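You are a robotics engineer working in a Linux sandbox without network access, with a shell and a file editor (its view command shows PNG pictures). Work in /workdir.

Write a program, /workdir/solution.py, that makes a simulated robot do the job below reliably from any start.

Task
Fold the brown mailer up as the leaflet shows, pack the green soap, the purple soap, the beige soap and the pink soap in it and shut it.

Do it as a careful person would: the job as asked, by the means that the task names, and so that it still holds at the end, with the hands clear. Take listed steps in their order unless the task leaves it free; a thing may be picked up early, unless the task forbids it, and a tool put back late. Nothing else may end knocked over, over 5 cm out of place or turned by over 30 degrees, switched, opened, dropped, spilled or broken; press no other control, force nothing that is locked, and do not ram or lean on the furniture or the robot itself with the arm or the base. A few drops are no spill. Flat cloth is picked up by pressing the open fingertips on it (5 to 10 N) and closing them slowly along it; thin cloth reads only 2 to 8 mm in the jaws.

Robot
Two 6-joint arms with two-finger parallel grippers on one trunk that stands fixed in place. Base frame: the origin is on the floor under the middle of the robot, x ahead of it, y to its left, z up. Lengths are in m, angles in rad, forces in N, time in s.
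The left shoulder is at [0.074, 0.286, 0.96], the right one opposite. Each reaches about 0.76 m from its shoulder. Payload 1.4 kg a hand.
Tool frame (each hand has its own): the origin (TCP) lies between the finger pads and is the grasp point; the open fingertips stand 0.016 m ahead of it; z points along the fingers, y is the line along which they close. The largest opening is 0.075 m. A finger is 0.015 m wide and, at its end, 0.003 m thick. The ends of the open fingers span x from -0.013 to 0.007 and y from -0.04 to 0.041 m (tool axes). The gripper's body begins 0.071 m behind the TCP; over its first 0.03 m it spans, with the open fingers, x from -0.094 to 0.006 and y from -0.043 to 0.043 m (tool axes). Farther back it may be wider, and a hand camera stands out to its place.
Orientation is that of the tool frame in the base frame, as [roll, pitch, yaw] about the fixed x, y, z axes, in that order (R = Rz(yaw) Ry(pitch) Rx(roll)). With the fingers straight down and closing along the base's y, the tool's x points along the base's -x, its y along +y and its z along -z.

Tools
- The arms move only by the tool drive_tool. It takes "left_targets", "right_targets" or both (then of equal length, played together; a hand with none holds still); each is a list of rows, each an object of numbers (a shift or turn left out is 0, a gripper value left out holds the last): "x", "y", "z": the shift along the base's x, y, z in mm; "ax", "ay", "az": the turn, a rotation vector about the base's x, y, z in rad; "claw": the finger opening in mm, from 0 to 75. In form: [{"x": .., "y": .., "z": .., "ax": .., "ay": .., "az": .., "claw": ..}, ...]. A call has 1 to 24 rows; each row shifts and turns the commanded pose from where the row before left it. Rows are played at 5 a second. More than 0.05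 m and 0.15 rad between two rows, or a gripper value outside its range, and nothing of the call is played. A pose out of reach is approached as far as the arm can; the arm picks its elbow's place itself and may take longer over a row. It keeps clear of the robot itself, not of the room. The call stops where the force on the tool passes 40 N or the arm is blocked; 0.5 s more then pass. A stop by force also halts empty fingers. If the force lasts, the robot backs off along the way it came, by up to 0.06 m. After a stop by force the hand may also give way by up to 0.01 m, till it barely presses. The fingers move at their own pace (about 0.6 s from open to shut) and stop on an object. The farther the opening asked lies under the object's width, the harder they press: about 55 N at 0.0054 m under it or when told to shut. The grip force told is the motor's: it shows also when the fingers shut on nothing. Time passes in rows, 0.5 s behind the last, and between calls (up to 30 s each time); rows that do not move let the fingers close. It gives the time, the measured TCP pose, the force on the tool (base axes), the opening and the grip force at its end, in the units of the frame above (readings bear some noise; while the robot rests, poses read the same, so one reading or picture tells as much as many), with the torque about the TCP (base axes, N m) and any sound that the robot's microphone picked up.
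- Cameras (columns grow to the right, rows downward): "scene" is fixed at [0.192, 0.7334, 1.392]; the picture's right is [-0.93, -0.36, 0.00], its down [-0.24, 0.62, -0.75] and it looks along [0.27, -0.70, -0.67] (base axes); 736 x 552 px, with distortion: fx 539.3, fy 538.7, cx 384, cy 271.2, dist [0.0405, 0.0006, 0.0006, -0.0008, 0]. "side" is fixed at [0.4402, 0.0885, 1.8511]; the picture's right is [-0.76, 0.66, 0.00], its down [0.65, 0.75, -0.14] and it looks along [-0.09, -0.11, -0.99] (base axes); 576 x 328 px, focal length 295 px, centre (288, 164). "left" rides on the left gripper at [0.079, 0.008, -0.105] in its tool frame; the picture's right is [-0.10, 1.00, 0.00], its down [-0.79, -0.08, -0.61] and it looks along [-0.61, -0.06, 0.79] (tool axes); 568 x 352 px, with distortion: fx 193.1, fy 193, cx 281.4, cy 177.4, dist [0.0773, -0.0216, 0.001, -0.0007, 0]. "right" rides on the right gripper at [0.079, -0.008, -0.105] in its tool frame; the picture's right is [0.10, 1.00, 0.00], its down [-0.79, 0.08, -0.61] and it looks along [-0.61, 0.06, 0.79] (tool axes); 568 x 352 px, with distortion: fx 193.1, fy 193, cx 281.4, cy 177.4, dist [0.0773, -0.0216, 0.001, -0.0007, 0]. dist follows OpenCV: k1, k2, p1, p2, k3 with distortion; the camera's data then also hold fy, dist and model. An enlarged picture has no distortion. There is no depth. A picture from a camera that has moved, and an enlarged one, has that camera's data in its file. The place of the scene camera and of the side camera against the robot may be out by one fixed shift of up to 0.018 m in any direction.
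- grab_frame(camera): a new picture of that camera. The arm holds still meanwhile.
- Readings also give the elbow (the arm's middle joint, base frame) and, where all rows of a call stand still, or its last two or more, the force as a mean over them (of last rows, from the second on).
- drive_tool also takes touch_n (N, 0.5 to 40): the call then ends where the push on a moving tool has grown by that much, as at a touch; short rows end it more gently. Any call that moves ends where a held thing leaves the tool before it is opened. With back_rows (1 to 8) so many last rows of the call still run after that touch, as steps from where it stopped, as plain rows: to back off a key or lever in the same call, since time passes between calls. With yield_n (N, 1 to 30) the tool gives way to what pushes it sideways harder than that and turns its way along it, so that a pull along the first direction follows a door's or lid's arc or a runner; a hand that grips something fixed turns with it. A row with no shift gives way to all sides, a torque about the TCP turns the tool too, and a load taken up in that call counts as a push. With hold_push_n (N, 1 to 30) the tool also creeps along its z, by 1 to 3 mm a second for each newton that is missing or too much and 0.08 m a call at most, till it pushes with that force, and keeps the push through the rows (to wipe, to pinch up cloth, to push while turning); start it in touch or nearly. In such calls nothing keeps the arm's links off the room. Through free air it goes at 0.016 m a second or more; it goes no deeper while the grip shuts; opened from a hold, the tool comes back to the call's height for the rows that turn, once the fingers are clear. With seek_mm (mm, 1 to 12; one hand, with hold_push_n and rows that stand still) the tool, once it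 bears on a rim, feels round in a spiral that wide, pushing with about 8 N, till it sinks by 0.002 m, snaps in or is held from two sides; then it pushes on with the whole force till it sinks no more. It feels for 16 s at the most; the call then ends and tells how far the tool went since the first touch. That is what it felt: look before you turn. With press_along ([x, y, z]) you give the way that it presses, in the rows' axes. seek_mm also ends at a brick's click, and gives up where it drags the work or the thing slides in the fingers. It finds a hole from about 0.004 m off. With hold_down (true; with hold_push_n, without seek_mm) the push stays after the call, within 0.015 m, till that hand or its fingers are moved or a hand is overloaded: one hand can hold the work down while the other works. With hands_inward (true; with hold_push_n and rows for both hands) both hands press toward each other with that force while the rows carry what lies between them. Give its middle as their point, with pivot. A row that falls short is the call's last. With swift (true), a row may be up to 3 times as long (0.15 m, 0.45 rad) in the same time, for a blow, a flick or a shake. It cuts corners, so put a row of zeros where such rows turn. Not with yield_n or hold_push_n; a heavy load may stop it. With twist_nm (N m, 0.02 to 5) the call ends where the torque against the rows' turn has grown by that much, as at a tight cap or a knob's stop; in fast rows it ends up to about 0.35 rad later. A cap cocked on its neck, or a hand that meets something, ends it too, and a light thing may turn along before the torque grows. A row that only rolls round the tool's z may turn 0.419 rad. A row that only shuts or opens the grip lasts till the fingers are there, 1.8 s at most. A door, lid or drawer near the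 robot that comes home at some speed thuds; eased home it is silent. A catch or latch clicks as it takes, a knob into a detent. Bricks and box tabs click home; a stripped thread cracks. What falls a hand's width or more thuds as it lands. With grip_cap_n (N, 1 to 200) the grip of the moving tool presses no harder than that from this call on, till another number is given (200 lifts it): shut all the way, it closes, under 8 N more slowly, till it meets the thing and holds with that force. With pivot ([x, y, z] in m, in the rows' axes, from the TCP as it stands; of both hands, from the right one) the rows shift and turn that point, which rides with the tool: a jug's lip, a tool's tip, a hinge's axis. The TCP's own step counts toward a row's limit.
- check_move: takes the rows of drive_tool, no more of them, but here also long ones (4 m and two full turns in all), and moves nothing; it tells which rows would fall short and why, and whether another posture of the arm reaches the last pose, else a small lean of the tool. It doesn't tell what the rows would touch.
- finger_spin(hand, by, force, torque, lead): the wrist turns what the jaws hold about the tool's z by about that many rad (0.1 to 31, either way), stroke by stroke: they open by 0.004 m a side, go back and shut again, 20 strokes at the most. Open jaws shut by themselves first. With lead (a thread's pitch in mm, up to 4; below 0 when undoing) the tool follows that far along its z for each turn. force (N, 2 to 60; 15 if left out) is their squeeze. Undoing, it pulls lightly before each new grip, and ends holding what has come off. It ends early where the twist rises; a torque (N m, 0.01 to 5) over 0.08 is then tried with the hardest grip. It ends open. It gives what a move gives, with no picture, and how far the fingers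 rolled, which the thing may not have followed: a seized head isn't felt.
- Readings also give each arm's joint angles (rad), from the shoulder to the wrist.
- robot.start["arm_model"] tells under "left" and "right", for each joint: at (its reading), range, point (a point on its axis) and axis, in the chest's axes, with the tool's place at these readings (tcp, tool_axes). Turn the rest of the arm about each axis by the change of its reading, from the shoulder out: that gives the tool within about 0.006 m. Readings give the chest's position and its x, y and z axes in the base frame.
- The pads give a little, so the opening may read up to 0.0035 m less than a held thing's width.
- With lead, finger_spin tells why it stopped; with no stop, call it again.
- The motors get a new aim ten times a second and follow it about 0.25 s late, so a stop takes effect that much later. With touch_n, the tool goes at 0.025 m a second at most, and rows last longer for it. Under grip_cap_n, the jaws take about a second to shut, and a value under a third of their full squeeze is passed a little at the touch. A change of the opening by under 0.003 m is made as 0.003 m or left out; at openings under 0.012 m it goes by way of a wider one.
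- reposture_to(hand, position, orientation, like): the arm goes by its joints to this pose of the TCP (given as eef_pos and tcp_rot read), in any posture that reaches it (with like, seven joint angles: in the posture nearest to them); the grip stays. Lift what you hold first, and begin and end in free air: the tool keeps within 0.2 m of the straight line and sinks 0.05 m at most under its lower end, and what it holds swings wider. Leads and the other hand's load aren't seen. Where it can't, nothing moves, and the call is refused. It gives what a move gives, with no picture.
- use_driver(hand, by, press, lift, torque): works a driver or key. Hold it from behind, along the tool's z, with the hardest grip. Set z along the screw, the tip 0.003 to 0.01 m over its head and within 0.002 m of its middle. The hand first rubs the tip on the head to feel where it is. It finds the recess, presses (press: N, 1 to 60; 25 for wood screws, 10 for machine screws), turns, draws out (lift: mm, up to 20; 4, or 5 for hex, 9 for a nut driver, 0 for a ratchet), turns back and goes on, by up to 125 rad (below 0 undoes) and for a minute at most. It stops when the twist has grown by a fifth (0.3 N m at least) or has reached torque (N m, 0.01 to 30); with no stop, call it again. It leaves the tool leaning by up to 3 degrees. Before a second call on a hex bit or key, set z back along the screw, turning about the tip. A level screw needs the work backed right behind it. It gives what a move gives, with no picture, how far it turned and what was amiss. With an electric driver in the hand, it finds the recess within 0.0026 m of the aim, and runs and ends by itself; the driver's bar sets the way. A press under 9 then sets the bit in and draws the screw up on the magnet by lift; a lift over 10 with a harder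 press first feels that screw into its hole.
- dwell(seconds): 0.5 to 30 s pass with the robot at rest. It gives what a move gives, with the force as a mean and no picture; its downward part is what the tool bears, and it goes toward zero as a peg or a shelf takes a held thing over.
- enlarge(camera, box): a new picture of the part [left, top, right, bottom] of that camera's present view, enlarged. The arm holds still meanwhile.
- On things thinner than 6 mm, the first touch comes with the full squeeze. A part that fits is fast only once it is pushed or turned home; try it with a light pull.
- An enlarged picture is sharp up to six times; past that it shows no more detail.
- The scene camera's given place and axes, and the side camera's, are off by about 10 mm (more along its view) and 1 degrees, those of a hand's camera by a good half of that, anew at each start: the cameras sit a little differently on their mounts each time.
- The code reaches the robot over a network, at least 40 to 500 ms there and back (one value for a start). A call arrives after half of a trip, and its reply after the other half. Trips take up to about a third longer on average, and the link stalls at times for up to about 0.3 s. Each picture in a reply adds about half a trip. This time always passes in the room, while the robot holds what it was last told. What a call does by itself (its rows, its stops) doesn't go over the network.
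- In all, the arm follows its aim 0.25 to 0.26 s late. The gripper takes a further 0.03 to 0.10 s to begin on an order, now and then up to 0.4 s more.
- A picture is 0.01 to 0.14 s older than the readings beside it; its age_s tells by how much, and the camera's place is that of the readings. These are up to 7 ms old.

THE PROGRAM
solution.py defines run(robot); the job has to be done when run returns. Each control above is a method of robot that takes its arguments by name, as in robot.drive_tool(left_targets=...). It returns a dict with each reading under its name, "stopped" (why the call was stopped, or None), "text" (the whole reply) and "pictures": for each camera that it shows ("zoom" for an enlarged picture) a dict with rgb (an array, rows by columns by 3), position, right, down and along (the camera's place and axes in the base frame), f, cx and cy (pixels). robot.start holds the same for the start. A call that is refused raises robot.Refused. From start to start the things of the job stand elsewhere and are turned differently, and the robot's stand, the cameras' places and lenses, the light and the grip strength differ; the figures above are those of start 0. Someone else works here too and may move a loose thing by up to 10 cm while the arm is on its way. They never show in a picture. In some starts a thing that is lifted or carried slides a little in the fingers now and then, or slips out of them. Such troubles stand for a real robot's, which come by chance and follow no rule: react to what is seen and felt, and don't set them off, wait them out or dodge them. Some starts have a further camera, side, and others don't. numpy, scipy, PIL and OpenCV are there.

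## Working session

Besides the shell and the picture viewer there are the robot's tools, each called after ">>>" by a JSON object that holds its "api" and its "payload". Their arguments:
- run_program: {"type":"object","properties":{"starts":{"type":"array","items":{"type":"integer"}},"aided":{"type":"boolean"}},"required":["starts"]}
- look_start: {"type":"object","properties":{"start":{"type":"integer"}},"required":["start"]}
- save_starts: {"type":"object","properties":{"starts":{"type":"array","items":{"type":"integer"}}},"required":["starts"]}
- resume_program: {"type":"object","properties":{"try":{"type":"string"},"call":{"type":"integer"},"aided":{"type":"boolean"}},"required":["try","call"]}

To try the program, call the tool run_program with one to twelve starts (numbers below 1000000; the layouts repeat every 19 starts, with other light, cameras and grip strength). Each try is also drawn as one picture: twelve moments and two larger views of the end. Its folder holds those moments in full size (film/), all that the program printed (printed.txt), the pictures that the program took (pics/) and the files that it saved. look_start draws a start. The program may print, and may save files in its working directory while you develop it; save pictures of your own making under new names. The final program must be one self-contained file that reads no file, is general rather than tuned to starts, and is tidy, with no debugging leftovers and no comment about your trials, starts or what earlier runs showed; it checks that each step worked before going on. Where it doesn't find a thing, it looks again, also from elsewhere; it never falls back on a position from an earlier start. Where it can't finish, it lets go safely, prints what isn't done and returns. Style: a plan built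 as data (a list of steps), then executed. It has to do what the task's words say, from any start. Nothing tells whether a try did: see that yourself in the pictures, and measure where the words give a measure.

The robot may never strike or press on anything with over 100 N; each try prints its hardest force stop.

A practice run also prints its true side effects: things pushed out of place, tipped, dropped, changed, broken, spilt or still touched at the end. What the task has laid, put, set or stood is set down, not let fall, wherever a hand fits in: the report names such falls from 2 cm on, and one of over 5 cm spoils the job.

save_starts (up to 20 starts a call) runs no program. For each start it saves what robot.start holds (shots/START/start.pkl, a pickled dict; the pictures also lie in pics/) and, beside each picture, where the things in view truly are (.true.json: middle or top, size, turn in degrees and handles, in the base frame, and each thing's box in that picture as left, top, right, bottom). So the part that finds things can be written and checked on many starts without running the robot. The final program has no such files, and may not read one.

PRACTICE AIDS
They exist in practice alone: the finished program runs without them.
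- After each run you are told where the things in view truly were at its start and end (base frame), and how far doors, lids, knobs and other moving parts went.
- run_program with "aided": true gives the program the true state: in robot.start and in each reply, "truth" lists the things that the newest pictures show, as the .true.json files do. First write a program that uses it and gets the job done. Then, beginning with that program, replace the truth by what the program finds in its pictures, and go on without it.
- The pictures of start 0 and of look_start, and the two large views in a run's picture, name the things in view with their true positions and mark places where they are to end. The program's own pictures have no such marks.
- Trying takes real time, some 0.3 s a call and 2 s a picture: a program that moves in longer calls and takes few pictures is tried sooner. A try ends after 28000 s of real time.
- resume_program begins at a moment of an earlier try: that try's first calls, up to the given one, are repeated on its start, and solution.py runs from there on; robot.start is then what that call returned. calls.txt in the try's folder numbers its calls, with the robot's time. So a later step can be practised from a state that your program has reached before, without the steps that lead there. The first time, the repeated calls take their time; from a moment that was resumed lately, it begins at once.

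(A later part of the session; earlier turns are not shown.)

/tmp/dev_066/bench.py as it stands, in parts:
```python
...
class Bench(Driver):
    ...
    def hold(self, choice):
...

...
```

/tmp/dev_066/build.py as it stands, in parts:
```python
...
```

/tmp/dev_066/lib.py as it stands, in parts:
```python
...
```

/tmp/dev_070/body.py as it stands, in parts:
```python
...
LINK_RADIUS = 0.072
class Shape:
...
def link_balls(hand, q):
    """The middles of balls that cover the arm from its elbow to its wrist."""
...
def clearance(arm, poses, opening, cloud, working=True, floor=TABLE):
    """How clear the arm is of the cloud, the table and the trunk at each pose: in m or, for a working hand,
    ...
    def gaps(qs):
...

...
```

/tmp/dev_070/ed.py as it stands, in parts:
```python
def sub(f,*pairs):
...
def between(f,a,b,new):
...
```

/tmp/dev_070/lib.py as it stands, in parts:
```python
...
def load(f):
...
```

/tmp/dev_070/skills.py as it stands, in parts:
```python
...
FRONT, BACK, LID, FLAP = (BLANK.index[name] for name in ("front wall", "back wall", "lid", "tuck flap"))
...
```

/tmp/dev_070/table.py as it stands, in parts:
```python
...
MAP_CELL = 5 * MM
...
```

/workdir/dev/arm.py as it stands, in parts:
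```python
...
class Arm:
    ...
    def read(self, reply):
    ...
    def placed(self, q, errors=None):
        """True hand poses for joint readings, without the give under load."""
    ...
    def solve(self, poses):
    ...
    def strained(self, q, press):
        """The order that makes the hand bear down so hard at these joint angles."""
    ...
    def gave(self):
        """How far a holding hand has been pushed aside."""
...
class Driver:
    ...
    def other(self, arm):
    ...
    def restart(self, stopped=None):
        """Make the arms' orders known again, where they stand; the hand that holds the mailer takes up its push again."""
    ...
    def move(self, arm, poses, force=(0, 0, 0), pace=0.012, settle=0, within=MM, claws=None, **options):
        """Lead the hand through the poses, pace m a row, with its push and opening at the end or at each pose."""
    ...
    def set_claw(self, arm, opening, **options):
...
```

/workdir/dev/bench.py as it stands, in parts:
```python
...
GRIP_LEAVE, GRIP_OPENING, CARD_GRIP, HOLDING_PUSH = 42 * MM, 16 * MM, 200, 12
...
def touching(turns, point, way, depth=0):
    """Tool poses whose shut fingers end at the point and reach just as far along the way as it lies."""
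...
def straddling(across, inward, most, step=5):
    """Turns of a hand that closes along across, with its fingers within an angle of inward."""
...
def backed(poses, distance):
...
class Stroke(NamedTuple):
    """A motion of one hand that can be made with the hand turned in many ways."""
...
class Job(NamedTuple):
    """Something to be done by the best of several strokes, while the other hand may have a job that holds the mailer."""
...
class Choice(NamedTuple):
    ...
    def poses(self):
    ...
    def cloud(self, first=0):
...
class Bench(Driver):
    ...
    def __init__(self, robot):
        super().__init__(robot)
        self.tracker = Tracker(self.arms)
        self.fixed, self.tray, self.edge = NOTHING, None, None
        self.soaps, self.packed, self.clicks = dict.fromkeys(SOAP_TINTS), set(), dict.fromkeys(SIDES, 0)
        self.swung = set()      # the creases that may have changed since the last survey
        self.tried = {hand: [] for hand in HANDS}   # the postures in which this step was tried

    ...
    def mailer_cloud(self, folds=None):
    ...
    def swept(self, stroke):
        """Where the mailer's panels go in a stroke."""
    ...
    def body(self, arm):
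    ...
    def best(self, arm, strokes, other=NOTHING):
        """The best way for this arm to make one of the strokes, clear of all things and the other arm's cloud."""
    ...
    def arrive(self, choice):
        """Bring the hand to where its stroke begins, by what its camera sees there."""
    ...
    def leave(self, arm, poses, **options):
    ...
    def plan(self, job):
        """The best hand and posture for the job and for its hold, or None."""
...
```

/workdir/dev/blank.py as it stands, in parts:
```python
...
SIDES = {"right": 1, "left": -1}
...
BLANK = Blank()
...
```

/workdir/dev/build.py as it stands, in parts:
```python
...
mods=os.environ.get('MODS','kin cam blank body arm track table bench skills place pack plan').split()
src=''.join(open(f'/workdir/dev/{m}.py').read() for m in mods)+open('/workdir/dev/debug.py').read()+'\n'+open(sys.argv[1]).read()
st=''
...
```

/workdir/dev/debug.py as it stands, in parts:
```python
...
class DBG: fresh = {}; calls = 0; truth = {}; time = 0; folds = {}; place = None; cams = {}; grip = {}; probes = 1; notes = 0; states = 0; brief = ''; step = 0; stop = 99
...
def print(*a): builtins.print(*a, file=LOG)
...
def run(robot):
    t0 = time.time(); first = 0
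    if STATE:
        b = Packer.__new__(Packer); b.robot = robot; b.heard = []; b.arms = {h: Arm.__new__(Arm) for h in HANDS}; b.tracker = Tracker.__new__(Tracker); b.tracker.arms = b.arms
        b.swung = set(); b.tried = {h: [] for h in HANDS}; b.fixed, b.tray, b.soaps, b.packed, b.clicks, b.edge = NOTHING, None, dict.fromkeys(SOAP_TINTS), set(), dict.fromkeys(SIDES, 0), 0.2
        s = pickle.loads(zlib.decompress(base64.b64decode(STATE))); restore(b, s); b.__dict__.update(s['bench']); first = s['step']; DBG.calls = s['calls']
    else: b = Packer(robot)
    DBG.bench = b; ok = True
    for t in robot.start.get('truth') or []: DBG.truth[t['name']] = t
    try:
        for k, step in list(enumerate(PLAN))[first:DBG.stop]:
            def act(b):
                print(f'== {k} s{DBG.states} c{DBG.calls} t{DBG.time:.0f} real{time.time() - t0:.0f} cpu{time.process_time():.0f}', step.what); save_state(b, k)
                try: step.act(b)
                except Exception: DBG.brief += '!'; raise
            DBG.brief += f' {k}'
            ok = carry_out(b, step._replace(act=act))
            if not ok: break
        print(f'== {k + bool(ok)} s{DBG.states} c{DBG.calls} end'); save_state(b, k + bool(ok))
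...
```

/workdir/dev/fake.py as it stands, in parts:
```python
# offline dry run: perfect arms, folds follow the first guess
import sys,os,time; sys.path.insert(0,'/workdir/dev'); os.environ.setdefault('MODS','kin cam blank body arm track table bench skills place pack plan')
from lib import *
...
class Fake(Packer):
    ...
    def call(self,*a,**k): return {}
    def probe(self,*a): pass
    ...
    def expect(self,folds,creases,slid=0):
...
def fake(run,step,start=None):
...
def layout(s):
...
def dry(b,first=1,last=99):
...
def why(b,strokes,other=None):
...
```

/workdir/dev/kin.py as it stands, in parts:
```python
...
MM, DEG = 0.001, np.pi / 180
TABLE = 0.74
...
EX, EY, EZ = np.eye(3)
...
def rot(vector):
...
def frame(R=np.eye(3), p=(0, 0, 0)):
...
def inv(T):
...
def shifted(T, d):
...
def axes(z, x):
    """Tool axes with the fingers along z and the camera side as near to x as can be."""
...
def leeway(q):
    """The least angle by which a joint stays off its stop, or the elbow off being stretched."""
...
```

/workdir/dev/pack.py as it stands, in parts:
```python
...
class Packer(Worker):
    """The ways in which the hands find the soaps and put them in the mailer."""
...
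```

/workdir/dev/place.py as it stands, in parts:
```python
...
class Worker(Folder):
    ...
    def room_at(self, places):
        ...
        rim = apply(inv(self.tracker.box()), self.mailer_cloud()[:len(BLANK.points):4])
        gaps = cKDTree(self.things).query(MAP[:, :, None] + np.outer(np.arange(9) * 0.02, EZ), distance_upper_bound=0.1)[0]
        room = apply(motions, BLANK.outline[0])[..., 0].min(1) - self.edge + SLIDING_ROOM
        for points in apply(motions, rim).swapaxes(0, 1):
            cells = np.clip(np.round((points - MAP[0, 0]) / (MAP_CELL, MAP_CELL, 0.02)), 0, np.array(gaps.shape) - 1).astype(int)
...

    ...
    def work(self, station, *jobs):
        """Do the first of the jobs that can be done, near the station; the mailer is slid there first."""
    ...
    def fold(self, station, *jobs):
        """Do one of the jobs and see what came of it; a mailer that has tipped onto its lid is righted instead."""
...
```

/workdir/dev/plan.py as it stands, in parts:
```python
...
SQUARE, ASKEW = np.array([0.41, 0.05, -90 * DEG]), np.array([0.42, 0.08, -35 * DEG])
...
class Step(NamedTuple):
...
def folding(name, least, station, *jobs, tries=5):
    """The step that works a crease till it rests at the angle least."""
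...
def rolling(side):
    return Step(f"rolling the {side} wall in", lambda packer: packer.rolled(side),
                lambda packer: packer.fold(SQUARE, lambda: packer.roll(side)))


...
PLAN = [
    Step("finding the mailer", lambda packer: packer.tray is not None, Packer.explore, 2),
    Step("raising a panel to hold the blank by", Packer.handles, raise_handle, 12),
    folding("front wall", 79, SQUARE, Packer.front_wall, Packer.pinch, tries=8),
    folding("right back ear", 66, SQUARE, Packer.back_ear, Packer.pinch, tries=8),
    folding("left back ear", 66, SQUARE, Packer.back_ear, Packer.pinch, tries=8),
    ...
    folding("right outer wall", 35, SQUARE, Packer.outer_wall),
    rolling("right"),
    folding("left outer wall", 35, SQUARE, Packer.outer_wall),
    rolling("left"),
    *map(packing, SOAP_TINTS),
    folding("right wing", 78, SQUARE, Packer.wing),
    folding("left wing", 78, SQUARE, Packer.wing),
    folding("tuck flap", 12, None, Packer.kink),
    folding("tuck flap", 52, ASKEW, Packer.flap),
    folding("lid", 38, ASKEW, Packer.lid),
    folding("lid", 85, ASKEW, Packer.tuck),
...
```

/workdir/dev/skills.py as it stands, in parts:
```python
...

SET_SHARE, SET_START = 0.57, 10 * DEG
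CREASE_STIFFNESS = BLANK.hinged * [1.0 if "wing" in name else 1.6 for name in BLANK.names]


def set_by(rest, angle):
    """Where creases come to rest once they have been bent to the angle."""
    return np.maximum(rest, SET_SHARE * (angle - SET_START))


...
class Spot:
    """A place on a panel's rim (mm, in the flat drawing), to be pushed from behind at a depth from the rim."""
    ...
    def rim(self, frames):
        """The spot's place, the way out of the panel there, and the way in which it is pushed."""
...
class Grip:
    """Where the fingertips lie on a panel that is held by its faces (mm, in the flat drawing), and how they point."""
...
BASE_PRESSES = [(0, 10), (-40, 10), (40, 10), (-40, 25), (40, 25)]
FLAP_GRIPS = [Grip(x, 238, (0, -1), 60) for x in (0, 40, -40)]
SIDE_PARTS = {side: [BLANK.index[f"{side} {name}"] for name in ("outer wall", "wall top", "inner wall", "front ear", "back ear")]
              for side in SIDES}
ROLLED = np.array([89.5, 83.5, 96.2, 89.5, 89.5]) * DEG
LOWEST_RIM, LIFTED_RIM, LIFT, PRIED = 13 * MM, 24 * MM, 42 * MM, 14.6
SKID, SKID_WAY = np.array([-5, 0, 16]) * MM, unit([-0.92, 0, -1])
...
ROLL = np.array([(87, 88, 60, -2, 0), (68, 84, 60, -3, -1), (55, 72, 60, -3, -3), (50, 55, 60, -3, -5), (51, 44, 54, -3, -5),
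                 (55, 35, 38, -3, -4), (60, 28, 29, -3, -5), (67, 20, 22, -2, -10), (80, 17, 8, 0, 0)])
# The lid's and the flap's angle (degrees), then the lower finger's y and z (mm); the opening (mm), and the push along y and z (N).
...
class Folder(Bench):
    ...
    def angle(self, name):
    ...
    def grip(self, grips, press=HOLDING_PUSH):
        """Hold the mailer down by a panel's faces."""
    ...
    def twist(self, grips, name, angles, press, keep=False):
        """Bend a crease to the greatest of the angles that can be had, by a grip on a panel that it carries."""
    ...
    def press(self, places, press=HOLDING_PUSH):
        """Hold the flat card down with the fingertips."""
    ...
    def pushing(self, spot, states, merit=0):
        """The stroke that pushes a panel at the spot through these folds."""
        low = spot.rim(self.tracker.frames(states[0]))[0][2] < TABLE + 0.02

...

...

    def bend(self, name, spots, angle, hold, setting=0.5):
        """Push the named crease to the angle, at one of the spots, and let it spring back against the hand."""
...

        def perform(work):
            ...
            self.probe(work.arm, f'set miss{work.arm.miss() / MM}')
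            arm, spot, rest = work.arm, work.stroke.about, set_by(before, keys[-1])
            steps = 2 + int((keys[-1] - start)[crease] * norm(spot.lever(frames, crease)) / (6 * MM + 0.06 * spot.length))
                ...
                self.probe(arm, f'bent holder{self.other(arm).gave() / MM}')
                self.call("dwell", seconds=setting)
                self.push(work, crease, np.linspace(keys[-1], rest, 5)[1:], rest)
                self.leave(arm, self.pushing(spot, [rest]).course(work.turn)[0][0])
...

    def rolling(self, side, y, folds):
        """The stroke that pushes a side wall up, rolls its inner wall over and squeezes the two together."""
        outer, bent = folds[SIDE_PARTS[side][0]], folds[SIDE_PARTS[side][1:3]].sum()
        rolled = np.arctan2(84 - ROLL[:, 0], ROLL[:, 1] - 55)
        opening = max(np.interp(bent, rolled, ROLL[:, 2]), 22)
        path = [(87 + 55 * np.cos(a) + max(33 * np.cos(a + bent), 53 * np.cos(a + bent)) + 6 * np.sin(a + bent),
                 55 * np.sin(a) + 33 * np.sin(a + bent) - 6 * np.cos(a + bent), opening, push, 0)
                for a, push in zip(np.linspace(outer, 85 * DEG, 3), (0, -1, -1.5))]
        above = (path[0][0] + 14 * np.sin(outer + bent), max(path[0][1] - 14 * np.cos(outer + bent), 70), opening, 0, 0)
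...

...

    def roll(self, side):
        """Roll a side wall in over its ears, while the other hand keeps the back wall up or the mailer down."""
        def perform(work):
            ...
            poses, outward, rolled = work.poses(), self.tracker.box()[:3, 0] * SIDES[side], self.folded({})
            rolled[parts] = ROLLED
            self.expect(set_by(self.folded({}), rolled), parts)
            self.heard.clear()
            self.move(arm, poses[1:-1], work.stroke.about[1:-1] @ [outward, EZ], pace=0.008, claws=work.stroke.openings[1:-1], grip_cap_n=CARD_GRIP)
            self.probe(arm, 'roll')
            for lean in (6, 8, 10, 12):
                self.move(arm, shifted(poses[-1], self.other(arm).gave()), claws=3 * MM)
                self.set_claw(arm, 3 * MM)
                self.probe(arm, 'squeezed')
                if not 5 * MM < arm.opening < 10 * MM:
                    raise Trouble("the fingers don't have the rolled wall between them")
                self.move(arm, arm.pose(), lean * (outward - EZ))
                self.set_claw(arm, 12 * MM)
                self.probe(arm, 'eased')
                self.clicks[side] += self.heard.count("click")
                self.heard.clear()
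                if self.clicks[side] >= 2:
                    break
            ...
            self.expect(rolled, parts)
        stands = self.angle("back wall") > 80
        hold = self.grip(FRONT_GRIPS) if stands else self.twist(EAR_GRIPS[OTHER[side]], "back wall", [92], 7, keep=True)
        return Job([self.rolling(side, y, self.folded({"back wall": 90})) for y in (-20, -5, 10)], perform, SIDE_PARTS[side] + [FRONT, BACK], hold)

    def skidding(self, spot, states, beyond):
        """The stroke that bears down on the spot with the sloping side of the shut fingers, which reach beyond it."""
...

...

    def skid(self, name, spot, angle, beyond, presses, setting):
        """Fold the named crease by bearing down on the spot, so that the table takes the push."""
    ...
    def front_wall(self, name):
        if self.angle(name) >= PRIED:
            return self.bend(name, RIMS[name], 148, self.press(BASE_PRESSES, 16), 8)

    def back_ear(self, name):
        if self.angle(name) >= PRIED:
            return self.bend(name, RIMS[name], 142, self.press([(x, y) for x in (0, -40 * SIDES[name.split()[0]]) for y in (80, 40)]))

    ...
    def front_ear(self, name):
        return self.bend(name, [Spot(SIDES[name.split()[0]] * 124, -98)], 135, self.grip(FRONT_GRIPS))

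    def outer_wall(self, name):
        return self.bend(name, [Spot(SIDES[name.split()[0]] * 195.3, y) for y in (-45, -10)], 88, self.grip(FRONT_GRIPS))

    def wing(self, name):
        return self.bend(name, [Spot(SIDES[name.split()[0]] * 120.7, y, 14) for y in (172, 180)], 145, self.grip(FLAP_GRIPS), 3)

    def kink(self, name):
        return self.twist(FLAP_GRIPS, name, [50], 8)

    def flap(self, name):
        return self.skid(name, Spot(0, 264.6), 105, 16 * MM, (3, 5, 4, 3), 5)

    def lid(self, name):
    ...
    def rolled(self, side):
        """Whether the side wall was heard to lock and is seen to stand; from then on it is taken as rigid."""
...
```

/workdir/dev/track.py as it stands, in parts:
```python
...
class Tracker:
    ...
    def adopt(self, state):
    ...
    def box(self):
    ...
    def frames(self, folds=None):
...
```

```bash
cd /workdir; cp -r dev /tmp/dev_072; cat dev/ed.py; cat > /tmp/p.py <<'EOF'
import sys; sys.path.insert(0,'/workdir/dev')
from ed import *
sub('skills.py',
'''SET_SHARE, SET_START = 0.57, 10 * DEG
''','''SET_SHARE, HELD_SHARE, SET_START = 0.57, 0.65, 10 * DEG
''',
'''def set_by(rest, angle):
    """Where creases come to rest once they have been bent to the angle."""
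    return np.maximum(rest, SET_SHARE * (angle - SET_START))''',
'''def set_by(rest, angle, share=SET_SHARE):
    """Where creases come to rest once they have been bent to the angle; they keep more of it when held there."""
    return np.maximum(rest, share * (angle - SET_START))''',
'low = spot.rim(self.tracker.frames(states[0]))[0][2] < TABLE + 0.02','low = spot.rim(self.tracker.frames())[0][2] < TABLE + 0.02',
'def bend(self, name, spots, angle, hold, setting=0.5):','def bend(self, name, spots, angle, hold):',
'work.stroke.about, set_by(before, keys[-1])','work.stroke.about, set_by(before, keys[-1], HELD_SHARE)',
'''                self.call("dwell", seconds=setting)
                self.push(''','''                self.call("dwell", seconds=8)
                self.push(''',
'self.press(BASE_PRESSES, 16), 8)','self.press(BASE_PRESSES, 16))',
'RIMS[name], 142,','RIMS[name], 143,',
'-98)], 135,','-98)], 139,',
'[Spot(SIDES[name.split()[0]] * 195.3, y) for y in (-45, -10)], 88,','[Spot(SIDES[name.split()[0]] * 131, -57, 14)], 88,',
'145, self.grip(FLAP_GRIPS), 3)','142, self.grip(FLAP_GRIPS))',
'LOWEST_RIM, LIFTED_RIM, LIFT, PRIED = 13 * MM, 24 * MM,','LOWEST_RIM, LIFTED_RIM, LIFT, PRIED = 13 * MM, 25 * MM,',
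'(60, 28, 29, -3, -5), (67, 20, 22, -2, -10), (80, 17, 8, 0, 0)])','(60, 30, 29, -3, -5), (67, 27, 22, -2, -5), (78, 18, 11, 0, -5)])',
'''max(33 * np.cos(a + bent), 53 * np.cos(a + bent)) + 6 * np.sin(a + bent),
                 55 * np.sin(a) + 33 * np.sin(a + bent) - 6 * np.cos(a + bent), opening, push, 0)
                for a, push in zip(np.linspace(outer, 85 * DEG, 3), (0, -1, -1.5))]''',
'''max(far * np.cos(a + bent), 53 * np.cos(a + bent)) + 6 * np.sin(a + bent),
                 55 * np.sin(a) + far * np.sin(a + bent) - 6 * np.cos(a + bent), opening, push, 0)
                for a, far, push in zip(np.linspace(outer, 85 * DEG, 3), (20, 27, 33), (0, -1, -1.5))]''',
'"back wall", [92], 7, keep=True)','"back wall", [90], 7, keep=True)')
sub('place.py','''distance_upper_bound=0.1)[0]
        room =''','''distance_upper_bound=0.1)[0]
        gaps[..., 0] = np.minimum(gaps[..., 0], MAP_CELL * (ndimage.distance_transform_edt(~self.tray) - ndimage.distance_transform_edt(self.tray)))
        room =''')
EOF
python3 /tmp/p.py; grep -n "MAP\b.*=\|MAP_CELL.*=" dev/*.py | head; cat dev/fake.py | head -90; cat dev/dryall.sh dev/dry.py
```

```text
def sub(f,*pairs):
    f='/workdir/dev/'+f; s=open(f).read()
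    for a,b in zip(pairs[::2],pairs[1::2]):
        assert a in s,(f,a)
        s=s.replace(a,b)
    open(f,'w').write(s)
def between(f,a,b,new):
    f='/workdir/dev/'+f; s=open(f).read(); i=s.index(a); j=s.index(b,i+1) if b else len(s)
    open(f,'w').write(s[:i]+new+s[j:])
dev/e0.py:45:    b.tray=(np.abs((MAP-mid)@rot(EZ*yaw))[...,:2]<(0.085,0.08)).all(-1); b.fixed=fence(b.tray,[0.008])
dev/fake.py:53:    b.tray=(np.abs((MAP-mid)@rot(EZ*yaw))[...,:2]<(0.088,0.083)).all(-1); c=b.mailer_cloud(); b.edge=c[:,0].min()
dev/pack.py:85:        free = without(MAP[ndimage.binary_erosion(self.tray, iterations=8)] * [1, 1, 0] + ON_TRAY * EZ, others, 0.07)
dev/place.py:55:        gaps = cKDTree(self.things).query(MAP[:, :, None] + np.outer(np.arange(9) * 0.02, EZ), distance_upper_bound=0.1)[0]
dev/table.py:5:MAP_CELL = 5 * MM
dev/table.py:6:MAP = np.stack(np.meshgrid(np.arange(0.05, 0.95, MAP_CELL), np.arange(-0.6, 0.75, MAP_CELL), [TABLE], indexing="ij"), -1)[:, :, 0]
dev/table.py:49:    around = np.stack(np.meshgrid(*[np.arange(-56, 57) * MAP_CELL] * 2, [0], indexing="ij"), -1)[:, :, 0]
# offline dry run: perfect arms, folds follow the first guess
import sys,os,time; sys.path.insert(0,'/workdir/dev'); os.environ.setdefault('MODS','kin cam blank body arm track table bench skills place pack plan')
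from lib import *
import copy,json,traceback
np.set_printoptions(precision=1)
def truth(s):
    t={}
    for f in glob.glob(f'/workdir/shots/{s}/**/*.true.json',recursive=True): t.update({x['name']:x for x in json.load(open(f))['things']})
    return t
class R:
    class Refused(Exception): pass
class Fake(Packer):
    quiet=False; robot=R; log=''
    def play(self,arm,orders,claws,**o):
        arm.order=orders[-1]; arm.claw=float(np.clip(np.ravel(claws)[-1],0,0.075)); arm.opening=max(arm.claw,0.0017)+0.007*(o.get('grip_cap_n')==SOAP_GRIP or bool(arm.load))+0.004*(abs(arm.claw-0.003)<1e-6)
        q=arm.solve(arm.aim); arm.q=q-arm.give(q,arm.order); arm.reading=chain(arm.hand,arm.q)[0]
        self.rows=getattr(self,'rows',0)+len(orders)+5; self.heard=['click']*2
    def call(self,*a,**k): return {}
    def probe(self,*a): pass
    note=probe
    def look(self,arm): return self.sight(arm)
    def sight(self,arm):
        class S: hidden=np.zeros(1)
        return S
    def note_soaps(self,sight,name):
        if self.soaps[name] is None:
            for n in SOAP_TINTS: self.soaps[n]=frame(rot(EZ*self.true[n]['yaw']*DEG),self.true[n]['centre'])
        if np.all(np.abs(apply(inv(self.tracker.box()),self.soaps[name][:3,3])[:2])<(0.055,0.04)): self.packed.add(name)
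    def expect(self,folds,creases,slid=0):
        folds=folds.copy(); wings=[BLANK.index[s+' wing'] for s in SIDES]
        for c in creases:
            if c in wings+[FLAP,LID] and self.tracker.folds[c]+0.1<folds[c]<80*DEG: folds[c]*=1.15
            if c==BACK and self.tracker.folds[c]+0.1<folds[c]<60*DEG: folds[c]-=5*DEG
        super().expect(folds,creases,slid)
    def do(self,way):
        c=way.work; nm=way.job.perform.__qualname__.split('.')[1]; self.log+=nm[0].upper() if c.arm.hand=='left' else nm[0]
        super().do(way)
        if 'carry' in way.job.perform.__qualname__: self.log+='(%d,%d,%d)'%tuple(np.round(self.tracker.place*[100,100,1/DEG]))
        if self.tracker.folds[FRONT]>70*DEG: self.tracker.folds[FRONT]=max(self.tracker.folds[FRONT],85*DEG)
import lib; lib.fit_soap=lambda sight,name,pose,spread:(pose,1)
def fake(run,step,start=None):
    s=pickle.load(open(sorted(glob.glob(f'/workdir/runs/{run}'+('*' if start is None else f'_start{start}')))[0]+f'/state{step:02d}.pkl','rb'))
    b=Fake.__new__(Fake); b.heard=[]; b.arms={h:Arm.__new__(Arm) for h in HANDS}; b.tracker=Tracker.__new__(Tracker); b.tracker.arms=b.arms
    for h,a in b.arms.items():
        a.load=a.lead=a.anchor=None; a.__dict__.update({k:v for k,v in s['arms'][h].items() if k!='holds'})
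        if a.load: a.load=Load(*a.load)
    b.tracker.locked=np.zeros(17,bool); b.tracker.update=lambda *a: True; b.tracker.__dict__.update(s['tracker']); b.tracker.adopt(b.tracker.state)
    b.swung=set(); b.tried={h:[] for h in HANDS}; b.fixed,b.tray,b.soaps,b.packed,b.clicks,b.edge=NOTHING,None,dict.fromkeys(SOAP_TINTS),set(),dict.fromkeys(SIDES,0),0.2; b.__dict__.update(s['bench'])
    b.true=truth((start if start is not None else 11)%19); return b
def layout(s):
    b=fake('055',6); t=b.true=truth(s); m=t['brown mailer']; b.tracker.locked[:]=False; b.tracker.folds[:]=0; b.tracker.place[:]=*m['centre'][:2],m['yaw']*DEG
    so=[t[n] for n in SOAP_TINTS]; mid=np.mean([s['centre'] for s in so],0); yaw=np.angle(np.mean([np.exp(1j*s['yaw']*DEG) for s in so]))
    b.tray=(np.abs((MAP-mid)@rot(EZ*yaw))[...,:2]<(0.088,0.083)).all(-1); c=b.mailer_cloud(); b.edge=c[:,0].min()
    leaf=pickle.load(open('/workdir/dev/leaflets.pkl','rb'))[s]
    b.fixed=np.vstack([leaf,rim_of(b.tray)+0.008*EZ])
    for h,a in b.arms.items(): a.aim=frame(axes(-EZ,-EX),(0.4,0.2*SIDE_OF[h],1.0)); b.play(a,[a.solve(a.aim)],0.07)
    return b
def once(act):
    def f(b):
        if b.stuck: raise Trouble('again')
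        try: act(b)
        except OutOfReach: b.stuck=1; raise
    return f
Fake.stuck=0
def dry(b,first=1,last=99):
    import io,contextlib
    for k,step in list(enumerate(PLAN))[first:last]:
        b.log=''; t0=time.time(); o=io.StringIO()
        with contextlib.redirect_stdout(o): ok=carry_out(b,step._replace(act=once(step.act)))
        tr=set(l.split(': ')[-1] for l in o.getvalue().splitlines() if 'slid' not in l)
        print(f'{k}'+b.log+(f' ({time.time()-t0:.0f}s)' if time.time()-t0>20 else '')+(f' !{tr}' if tr else ''),end=' ',flush=True)
        if not ok: print('FAILED',step.what,b.tracker.place*[100,100,1/DEG]); return False
    print('ok'); return True
def why(b,strokes,other=None):
    for st in strokes:
        poses,merit=st.course(st.turns); poses=np.array(poses); ok=np.nonzero(merit>-5)[0]
        if len(ok)>600: ok=ok[np.argsort(-merit[ok])[:600]]
        poses=poses[:,ok]; o=f'{getattr(st.about,"point",getattr(st.about,"tips",np.zeros(3)))[:2]/MM} n{len(ok)}'
        for arm in b.arms.values():
            free=leeway(arm.solve(poses)).min(0)>0.07
            tr=np.min([trunk_gap(apply(chain(arm.hand,arm.strained(arm.solve(p),st.press*(k>0)))[0],shape(o).hull)).min(1) for k,(p,o) in enumerate(zip(poses,st.openings))],0)>TRUNK_ROOM
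            cl=np.array([clearance(arm,at,op,np.vstack([sc,b.things]+([] if other is None else [other]))) for at,op,sc in zip(poses,st.openings,st.scenes)])
            m=free&tr
            o+=f' | {arm.hand[0]} reach{free.sum()} +trunk{m.sum()} clear{(cl.min(0)>=1).sum()} best{cl.min(0).max():.1f} both{(m&(cl.min(0)>=1)).sum()}'+(f' {cl[:,m][:,cl[:,m].min(0).argmax()]}' if m.any() else '')
        print(o)
#!/bin/bash
cd /workdir; export OMP_NUM_THREADS=1 OPENBLAS_NUM_THREADS=1; rm -f /tmp/dry_*.txt
echo "$@" | tr ' ' '\n' | xargs -P2 -I{} sh -c 'timeout 900 python3 dev/dry.py {} > /tmp/dry_{}.txt 2>&1'
for s in "$@"; do cat /tmp/dry_$s.txt; done
exec(open('/workdir/dev/fake.py').read())
for s in map(int,sys.argv[1:]):
    print(f'L{s}: ',end=''); dry(layout(s))
```

```bash
cd /workdir; cat > /tmp/p.py <<'EOF'
import sys; sys.path.insert(0,'/workdir/dev')
from ed import *
between('skills.py','''            self.heard.clear()
            self.move(arm, poses[1:-1], work''','''        stands = self.angle''','''            self.heard.clear()
            self.move(arm, poses[1:-1], pushes[1:-1], pace=0.008, claws=openings[1:-1], grip_cap_n=CARD_GRIP)
            self.probe(arm, 'roll')
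            squeezed = shifted(poses[-1], self.other(arm).gave())
            self.move(arm, squeezed, pushes[-1], pace=0.004, claws=openings[-1])
            self.set_claw(arm, 3 * MM)
            self.probe(arm, 'squeezed')
            self.squeezed = side if 5 * MM < arm.opening < 10 * MM else None
            self.set_claw(arm, 14 * MM)
            self.probe(arm, 'eased')
            self.move(arm, shifted(squeezed, -3 * MM * outward), claws=0.022)
            self.leave(arm, backed(arm.aim, 0.06))
            self.clicks[side] += self.heard.count("click")
            self.expect(rolled, parts)
''')
sub('skills.py',
'''            rolled[parts] = ROLLED
''','''            pushes, openings, rolled[parts] = work.stroke.about @ [outward, EZ], work.stroke.openings, ROLLED
''',
'folds[SIDE_PARTS[side][1:3]].sum()\n','min(folds[SIDE_PARTS[side][1:3]].sum(), 100 * DEG)\n',
'''        opening = max(np.interp(bent, rolled, ROLL[:, 2]), 22)
''','''        opening = np.interp(bent, rolled, ROLL[:, 2])
''',
'''    def skidding(self''','''    def seat(self, side):
        """Bear down on a wall that has been squeezed and stays up, till its tabs are home."""
        def course(turns):
            pose = self.tracker.box() @ touching(turns, np.array([SIDES[side] * 82, 0, 56]) * MM, -EZ)
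            return [shifted(pose, 0.02 * EZ), pose], -turns[..., 2, 2] - 3 * np.abs(turns[..., 0, 2])

        def perform(work):
            self.arrive(work)
            self.heard.clear()
            self.move(work.arm, work.poses()[1], pace=0.006, settle=2)
            for press in (8, 14, 20, 26):
                if self.clicks[side] + self.heard.count("click") < 2:
                    self.move(work.arm, work.arm.aim, -press * EZ)
                    self.probe(work.arm, f'seat {press}')
            self.leave(work.arm, work.poses()[::-1])
            self.clicks[side] += self.heard.count("click")
            self.squeezed = None
        if self.squeezed == side and self.angle(f"{side} outer wall") > 80:
            turns = np.vstack([rot(EX * lean * DEG) @ straddling(EY, -EZ, 8, 8) for lean in range(-45, 46, 9)])
            scenes = [self.mailer_cloud(), self.mailer_cloud()[~np.isin(BLANK.skin_owner, SIDE_PARTS[side])]]
            return Job([Stroke(course, turns, scenes, [0, 0], press=20)], perform, SIDE_PARTS[side])

    def skidding(self''',
'''    def kink(self, name):
        return self.twist(FLAP_GRIPS, name, [50], 8)

    def flap(self, name):
        return self.skid(name, Spot(0, 264.6), 105, 16 * MM, (3, 5, 4, 3), 5)
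''','''    def flap(self, name):
        return self.bend(name, [Spot(x, 264.6) for x in (0, 45, -45)], 112, self.grip(WING_GRIPS, 3))
''',
'''SIDE_PARTS = {''','''WING_GRIPS = [Grip(s * 97, y, (-s, 0), 60) for s in SIDES.values() for y in (165, 185)]
SIDE_PARTS = {''')
sub('bench.py','''        self.swung = set() ''','''        self.squeezed = None    # the side whose rolled wall was last felt between the fingers
        self.swung = set() ''')
sub('plan.py','lambda packer: packer.fold(SQUARE, lambda: packer.roll(side)))','lambda packer: packer.fold(SQUARE, lambda: packer.seat(side) or packer.roll(side)), 7)',
'''    rolling("right"),
    folding("left outer wall", 35, SQUARE, Packer.outer_wall),
''','''    folding("left outer wall", 35, SQUARE, Packer.outer_wall),
    rolling("right"),
''','''    folding("tuck flap", 12, None, Packer.kink),
    folding("tuck flap", 52, ASKEW, Packer.flap),
''','''    folding("tuck flap", 50, SQUARE, Packer.flap),
''')
sub('debug.py','b.swung = set();','b.squeezed = None; b.swung = set();')
sub('fake.py','b.swung=set();','b.squeezed=None; b.swung=set();','''        folds=folds.copy(); wings=[BLANK.index[s+' wing'] for s in SIDES]
''','''        folds=folds.copy(); wings=[]
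''','wings+[FLAP,LID]','[LID]')
EOF
python3 /tmp/p.py; timeout 570 dev/dryall.sh 0 13 14 7
```

```text
L0: 1Pb 2 3C(36,8,-84)Pb 4PB 5Ht 6b 7B 8C(40,8,-84)b 9B 10 (34s) !{'again', "the hands can't get at it"} FAILED rolling the right wall in [ 39.9   8.4 -84. ]
L13: 1Pb 2C(44,21,-86)Pb 3 4PB 5C(48,19,-26)TT 6C(46,15,-116)b 7B 8b 9B 10C(48,17,-86)r 11C(44,11,-86)R 12C(46,11,-56)t 13t 14C(46,15,-56)tC(46,11,-56)t 15tt 16b 17C(44,11,-86)B 18B 19C(46,11,-56)S 20t ok
L14: 1Pb 2 3C(34,13,-42)Pb 4PB 5HC(34,21,-62)TT 6b 7B 8b 9C(36,15,-102)B 10 !{'again', "the hands can't get at it"} FAILED rolling the right wall in [  36.2   14.7 -102. ]
L7: 1Pb 2C(37,22,-33)Pb 3 4PB 5C(37,18,-23)T 6C(41,24,-53)b 7C(37,20,-133)B 8C(39,20,-33)b 9C(41,20,-93)B 10 !{"the hands can't get at it", 'again'} FAILED rolling the right wall in [ 40.6  19.8 -93. ]
```

```bash
cd /workdir; cat > /tmp/w.py <<'EOF'
exec(open('/workdir/dev/fake.py').read())
b=layout(0); dry(b,1,10)
pickle.dump((b.tracker.state.copy()),open('/tmp/l0_10.pkl','wb'))
print({short:round(a/DEG) for short,a in zip(BLANK.names,b.tracker.folds)})
j=b.roll('right'); why(b,j.strokes); print('hold'); why(b,j.hold.strokes)
for lo in (0,):
    b.tracker.folds[BLANK.index['left outer wall']]=lo*DEG
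    j=b.roll('right'); print('flat left'); why(b,j.hold.strokes)
EOF
OMP_NUM_THREADS=1 timeout 500 python3 /tmp/w.py
```

```text
1Pb 2 3C(36,8,-84)Pb 4PB 5Ht 6b 7B 8C(40,8,-84)b 9B ok
{'base': 0, 'front wall': 90, 'back wall': 42, 'lid': 0, 'tuck flap': 0, 'right back ear': 86, 'right front ear': 84, 'right outer wall': 51, 'right wall top': 0, 'right inner wall': 0, 'right wing': 0, 'left back ear': 86, 'left front ear': 84, 'left outer wall': 51, 'left wall top': 0, 'left inner wall': 0, 'left wing': 0}
[0. 0.] n38 | l reach6 +trunk6 clear4 best2.1 both4 [3.5 3.  3.8 2.2 2.1 2.2 2.2 2.1 2.1 2.1 2.1 2.1 2.1] | r reach11 +trunk11 clear2 best2.0 both2 [3.2 4.2 4.7 3.3 3.2 3.3 3.3 3.2 3.1 2.9 2.7 2.5 2. ]
[0. 0.] n38 | l reach5 +trunk5 clear4 best2.5 both4 [3.2 4.  4.3 2.6 2.5 2.5 2.6 2.5 2.5 2.5 2.5 2.5 2.5] | r reach11 +trunk11 clear3 best2.4 both3 [3.2 4.  4.3 2.6 2.5 2.5 2.6 2.5 2.5 2.5 2.5 2.5 2.4]
[0. 0.] n38 | l reach4 +trunk4 clear2 best2.5 both2 [3.  4.8 4.7 3.2 3.  3.1 3.  3.  3.  3.  3.  3.  2.5] | r reach10 +trunk10 clear2 best2.5 both2 [3.  4.8 4.7 3.2 3.  3.1 3.  3.  3.  3.  3.  3.  2.5]
hold
[0. 0.] n46 | l reach12 +trunk12 clear3 best1.7 both3 [5.  2.  2.  1.7] | r reach0 +trunk0 clear3 best1.7 both0
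[0. 0.] n46 | l reach12 +trunk12 clear4 best2.0 both4 [5.  2.1 2.1 2. ] | r reach0 +trunk0 clear4 best2.0 both0
[0. 0.] n46 | l reach12 +trunk12 clear3 best1.8 both3 [5.  2.5 2.5 1.8] | r reach0 +trunk0 clear3 best1.8 both0
flat left
[0. 0.] n46 | l reach12 +trunk12 clear3 best2.0 both3 [5. 2. 2. 2.] | r reach0 +trunk0 clear3 best2.0 both0
[0. 0.] n46 | l reach12 +trunk12 clear4 best2.1 both4 [5.  2.1 2.1 2.1] | r reach0 +trunk0 clear4 best2.1 both0
[0. 0.] n46 | l reach12 +trunk12 clear3 best2.2 both3 [5.  2.5 2.5 2.2] | r reach0 +trunk0 clear3 best2.2 both0
```

```bash
cd /workdir; cat > /tmp/w.py <<'EOF'
exec(open('/workdir/dev/fake.py').read())
b=layout(0); b.tracker.adopt(pickle.load(open('/tmp/l0_10.pkl','rb')))
for lo in (51,0):
  b.tracker.folds[BLANK.index['left outer wall']]=lo*DEG
  j=b.roll('right'); print('left',lo,b.plan(j) and 1)
  for st in j.strokes:
    w=b.best(b.arms['right'],[st]); print(w.score,w.turn[:,2],w.turn[:,0])
    for nm,o in (('work',w.cloud()),('swept',b.swept(st))):
        h=b.best(b.arms['left'],j.hold.strokes,o); print('  ',nm,len(o),h and (h.score,h.turn[:,2]))
EOF
OMP_NUM_THREADS=1 timeout 500 python3 /tmp/w.py; grep -n "def rolling" -A20 dev/skills.py | head -5; grep -n "90" dev/skills.py | cut -c1-170
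```

```text
left 51 None
2.413421265928843 [ 0.   0.5 -0.9] [ 0.  -0.9 -0.5]
   work 7305 None
   swept 795 (np.float64(1.688162299403909), array([ 0.7, -0.7,  0. ]))
2.814025746831711 [ 0.   0.6 -0.8] [ 0.  -0.8 -0.6]
   work 7255 None
   swept 795 (np.float64(1.688162299403909), array([ 0.7, -0.7,  0. ]))
2.7382695652711524 [ 0.   0.7 -0.7] [ 0.  -0.7 -0.7]
   work 7240 None
   swept 795 (np.float64(1.688162299403909), array([ 0.7, -0.7,  0. ]))
left 0 None
2.413421265928843 [ 0.   0.5 -0.9] [ 0.  -0.9 -0.5]
   work 7305 None
   swept 798 (np.float64(1.688162299403909), array([ 0.7, -0.7,  0. ]))
2.814025746831711 [ 0.   0.6 -0.8] [ 0.  -0.8 -0.6]
   work 7255 None
   swept 798 (np.float64(1.688162299403909), array([ 0.7, -0.7,  0. ]))
2.7382695652711524 [ 0.   0.7 -0.7] [ 0.  -0.7 -0.7]
   work 7240 None
   swept 798 (np.float64(1.688162299403909), array([ 0.7, -0.7,  0. ]))
269:    def rolling(self, side, y, folds):
270-        """The stroke that pushes a side wall up, rolls its inner wall over and squeezes the two together."""
271-        outer, bent = folds[SIDE_PARTS[side][0]], min(folds[SIDE_PARTS[side][1:3]].sum(), 100 * DEG)
272-        rolled = np.arctan2(84 - ROLL[:, 0], ROLL[:, 1] - 55)
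273-        opening = np.interp(bent, rolled, ROLL[:, 2])
64:EAR_GRIPS = {side: [Grip(s * x, y, (-s, -0.8), 33) for x, y in ((112, 85), (112, 89), (108, 90))] for side, s in SIDES.items()}
80:TUCK = np.array([(0, 0, 35, 0, 0), (50, 90, 35, 1.5, -1), (52, 112, 35, 2.5, -1), (60, 112, 35, 2.5, -1), (70, 109, 35, 2.5, -1.5)])
311:        hold = self.grip(FRONT_GRIPS) if stands else self.twist(EAR_GRIPS[OTHER[side]], "back wall", [90], 7, keep=True)
312:        return Job([self.rolling(side, y, self.folded({"back wall": 90})) for y in (-20, -5, 10)], perform, SIDE_PARTS[side] + [FRONT, BACK], hold)
393:            self.expect(self.folded({"lid": 90, "tuck flap": 89}), [LID, FLAP], 5 * MM)
440:            self.tracker.pin(rigid, np.r_[0, 89.5 * DEG, 90 * DEG, ROLLED])
```

```bash
cd /workdir; cat > /tmp/w.py <<'EOF'
exec(open('/workdir/dev/fake.py').read())
b=layout(0); b.tracker.adopt(pickle.load(open('/tmp/l0_10.pkl','rb')))
L=b.arms['left']; B=inv(b.tracker.box())
for ear in (86,78):
  b.tracker.folds[BLANK.index['left back ear']]=ear*DEG
  j=b.roll('right'); print('ear',ear,b.plan(j) and 1)
  for st in j.strokes[1:2]:
    w=b.best(b.arms['right'],[st]); cloud=w.cloud()
    for hs in j.hold.strokes:
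        poses,merit=hs.course(hs.turns); poses=np.array(poses); qs=L.solve(poses); ok=leeway(qs).min(0)>0.07
        cl=np.array([clearance(L,at,op,np.vstack([sc,b.things])) for at,op,sc in zip(poses,hs.openings,hs.scenes)]).min(0)
        for i in np.nonzero(ok&(cl>=1))[0]:
            p=poses[-1,i]; q=qs[-1,i]; ps=L.placed(L.strained(q,7))
            balls=link_balls('left',q); d=cKDTree(cloud).query(balls)[0]-LINK_RADIUS
            print((B@p)[:3,2],(B@p)[:3,0],'c',clearance(L,p[None],0.004,cloud),'strained',clearance(L,ps[None],0.004,cloud,floor=0),'balls',d/MM)
EOF
OMP_NUM_THREADS=1 timeout 500 python3 /tmp/w.py
```

```text
ear 86 None
[ 0.1  0.7 -0.7] [-0.  -0.7 -0.7] c [-1.9] strained [-0.4] balls [199.5 165.5 134.2 102.7  70.9  48.4  14.4 -15.   23.6]
[ 0.1  0.8 -0.6] [-0.  -0.6 -0.8] c [-0.9] strained [0.6] balls [194.1 162.1 132.4 103.1  73.8  55.5  18.7  -7.3  26.7]
[ 0.1  0.8 -0.6] [-0.  -0.6 -0.8] c [-0.3] strained [1.] balls [186.5 156.9 129.4 102.7  76.7  63.2  24.4  -2.4  30.6]
[ 0.1  0.7 -0.7] [-0.  -0.7 -0.7] c [-1.9] strained [-0.7] balls [203.9 169.2 137.2 105.   72.5  48.1  14.5 -15.5  22.9]
[ 0.1  0.8 -0.6] [-0.  -0.6 -0.8] c [-1.] strained [0.4] balls [198.8 166.  135.5 105.8  75.4  55.   18.6  -7.9  25.8]
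[ 0.1  0.8 -0.6] [-0.  -0.6 -0.8] c [-0.4] strained [0.8] balls [191.6 161.1 132.7 105.2  78.1  62.5  24.   -3.3  29.5]
[ 0.1  0.8 -0.5] [-0.  -0.5 -0.8] c [-0.] strained [1.3] balls [182.1 154.4 128.5 103.7  80.8  70.7  30.5  -0.2  34. ]
[ 0.1  0.8 -0.6] [-0.  -0.6 -0.8] c [-1.3] strained [0.] balls [198.4 165.3 134.7 104.4  73.6  52.9  17.5 -10.4  24.6]
[ 0.1  0.8 -0.6] [-0.  -0.6 -0.8] c [-0.4] strained [0.7] balls [191.5 160.7 132.  104.   76.3  60.2  22.5  -3.2  28. ]
[ 0.1  0.8 -0.5] [-0.  -0.5 -0.8] c [-0.1] strained [1.2] balls [182.4 154.2 128.  102.7  78.9  68.2  28.7  -0.7  32.2]
ear 78 None
```

```bash
cd /workdir; cat > /tmp/e.py <<'EOF'
def gap_test(b):
    b.restart(); L,R=b.arms['left'],b.arms['right']
    def pose(lean,y): return frame(rot(-EY*lean*DEG)@axes(-EZ,-EX),(0.43,y,0.88))
    for la,lb in ((37,37),(52,37),(52,28),(20,20)):
        b.move(R,pose(lb,-0.12),pace=0.03,claws=0.03); b.move(L,pose(la,0.15),pace=0.03,claws=0.004)
        b.move(R,pose(lb,-0.035),pace=0.02,settle=1)
        for y in np.arange(-0.025,0.07,0.01):
            try: b.move(R,pose(lb,y),pace=0.005)
            except Exception as e: builtins.print(la,lb,'STOP',str(e)[:150]); break
            cl=b.body(R); d=(cKDTree(cl).query(link_balls('left',L.q))[0]-LINK_RADIUS).min()/MM
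            last=f'dist{(L.pose()[1,3]-R.pose()[1,3])/MM:.0f} ballgap{d:.0f} hand{clearance(L,L.pose()[None],0.004,cl,False)[0]/MM:.0f} F{DBG.reply["right_ft_force"]} {DBG.reply["left_ft_force"]}'
            print(la,lb,last)
        builtins.print(la,lb,last)
PLAN[:]=[Step('gap',lambda b:DBG.calls>3,gap_test,1)]; DBG.stop=1
EOF
python3 dev/build.py /tmp/e.py
```

```text
(no output)
```

>>> {"api": "run_program", "payload": {"starts": [0]}}

```text
start 0: the program ran to its end; ended at 71 s after 54 calls; force stops 0; side effects: none; picture: runs/073_start0/film.png
truly, at the start (base frame, m): brown mailer middle [0.339, 0.204, 0.741], turned -64.0 degrees; green soap middle [0.52, -0.24, 0.754], turned 100.0 degrees; brown mailer inside top [0.342, 0.206, 0.742], turned -64.0 degrees; purple soap middle [0.5, -0.164, 0.754], turned 103.0 degrees; beige soap middle [0.45, -0.258, 0.754], turned 106.0 degrees; pink soap middle [0.43, -0.182, 0.754], turned 109.0 degrees; brown mailer right front ear middle [0.314, 0.071, 0.741], turned to -0.0 degrees (shut 90.0, open 0.0); brown mailer front wall middle [0.265, 0.168, 0.741], turned to 0.0 degrees (shut 90.0, open 0.0); brown mailer right outer wall middle [0.388, 0.102, 0.741], turned to -0.0 degrees (shut 90.0, open 0.0); brown mailer right wall top middle [0.401, 0.076, 0.741], turned to 0.0 degrees (shut 90.0, open 0.0); brown mailer right inner wall middle [0.414, 0.05, 0.741], turned to 0.0 degrees (shut 90.0, open 0.0); brown mailer left front ear middle [0.218, 0.266, 0.741], turned to -0.0 degrees (shut 90.0, open 0.0); brown mailer right back ear middle [0.459, 0.142, 0.741], turned to 0.0 degrees (shut 90.0, open 0.0); brown mailer back wall middle [0.413, 0.24, 0.741], turned to -0.0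 degrees (shut 90.0, open 0.0); brown mailer left outer wall middle [0.289, 0.306, 0.741], turned to -0.0 degrees (shut 90.0, open 0.0); brown mailer left wall top middle [0.276, 0.332, 0.741], turned to 0.0 degrees (shut 90.0, open 0.0)
truly, at the end (base frame, m): brown mailer middle [0.339, 0.204, 0.741], turned -64.0 degrees; green soap middle [0.52, -0.24, 0.754], turned 100.0 degrees; brown mailer inside top [0.342, 0.206, 0.742], turned -64.0 degrees; purple soap middle [0.5, -0.164, 0.754], turned 103.0 degrees; beige soap middle [0.45, -0.258, 0.754], turned 106.0 degrees; pink soap middle [0.43, -0.182, 0.754], turned 109.0 degrees; brown mailer right back ear middle [0.459, 0.142, 0.741], turned to 0.0 degrees (shut 90.0, open 0.0); brown mailer right inner wall middle [0.414, 0.05, 0.741], turned to 0.0 degrees (shut 90.0, open 0.0); brown mailer right wall top middle [0.401, 0.076, 0.741], turned to 0.0 degrees (shut 90.0, open 0.0); brown mailer right outer wall middle [0.388, 0.102, 0.741], turned to -0.0 degrees (shut 90.0, open 0.0); brown mailer back wall middle [0.413, 0.24, 0.741], turned to -0.0 degrees (shut 90.0, open 0.0); brown mailer right lid wing middle [0.53, 0.19, 0.741], turned to 0.0 degrees (shut 90.0, open 0.0); brown mailer right front ear middle [0.314, 0.071, 0.741], turned to -0.0 degrees (shut 90.0, open 0.0); brown mailer lid middle [0.486, 0.276, 0.741], turned to -0.0 degrees (shut 90.0, open 0.0); brown mailer front wall middle [0.265, 0.168, 0.741], turned to 0.0 degrees (shut 90.0, open 0.0); brown mailer left back ear middle [0.364, 0.337, 0.741], turned to 0.0 degrees (shut 90.0, open 0.0)
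truly, parts that move: brown mailer right front ear turns from 90 (shut) to 0 (open) degrees: -0 at the start, -0 to -0 on the way, -0 at the end; brown mailer front wall turns from 90 (shut) to 0 (open) degrees: 0 at the start, 0 to 0 on the way, 0 at the end; brown mailer right outer wall turns from 90 (shut) to 0 (open) degrees: -0 at the start, -0 to -0 on the way, -0 at the end; brown mailer right wall top turns from 90 (shut) to 0 (open) degrees: 0 at the start, 0 to 0 on the way, 0 at the end; brown mailer right inner wall turns from 90 (shut) to 0 (open) degrees: 0 at the start, 0 to 0 on the way, 0 at the end; brown mailer left front ear turns from 90 (shut) to 0 (open) degrees: -0 at the start, -0 to -0 on the way, -0 at the end; brown mailer right back ear turns from 90 (shut) to 0 (open) degrees: 0 at the start, 0 to 0 on the way, 0 at the end; brown mailer back wall turns from 90 (shut) to 0 (open) degrees: -0 at the start, -0 to -0 on the way, -0 at the end
37 37 STOP it found no way there; nothing moved
37 37 dist141 ballgap-61 hand-62 F[-3.4, -4.8, -0.2] [-0.7, -1.0, 1.6]
52 37 STOP it found no way there; nothing moved
52 37 dist130 ballgap-59 hand-56 F[-3.1, -4.5, -1.4] [3.3, -1.8, -0.2]
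52 28 dist113 ballgap-59 hand-60 F[-4.1, -7.0, -0.7] [0.3, -0.6, -1.9]
20 20 STOP it found no way there; nothing moved
20 20 dist137 ballgap-64 hand-66 F[-4.7, -5.5, -1.0] [-3.5, 2.3, -0.2]
OK t71 real58  0
```

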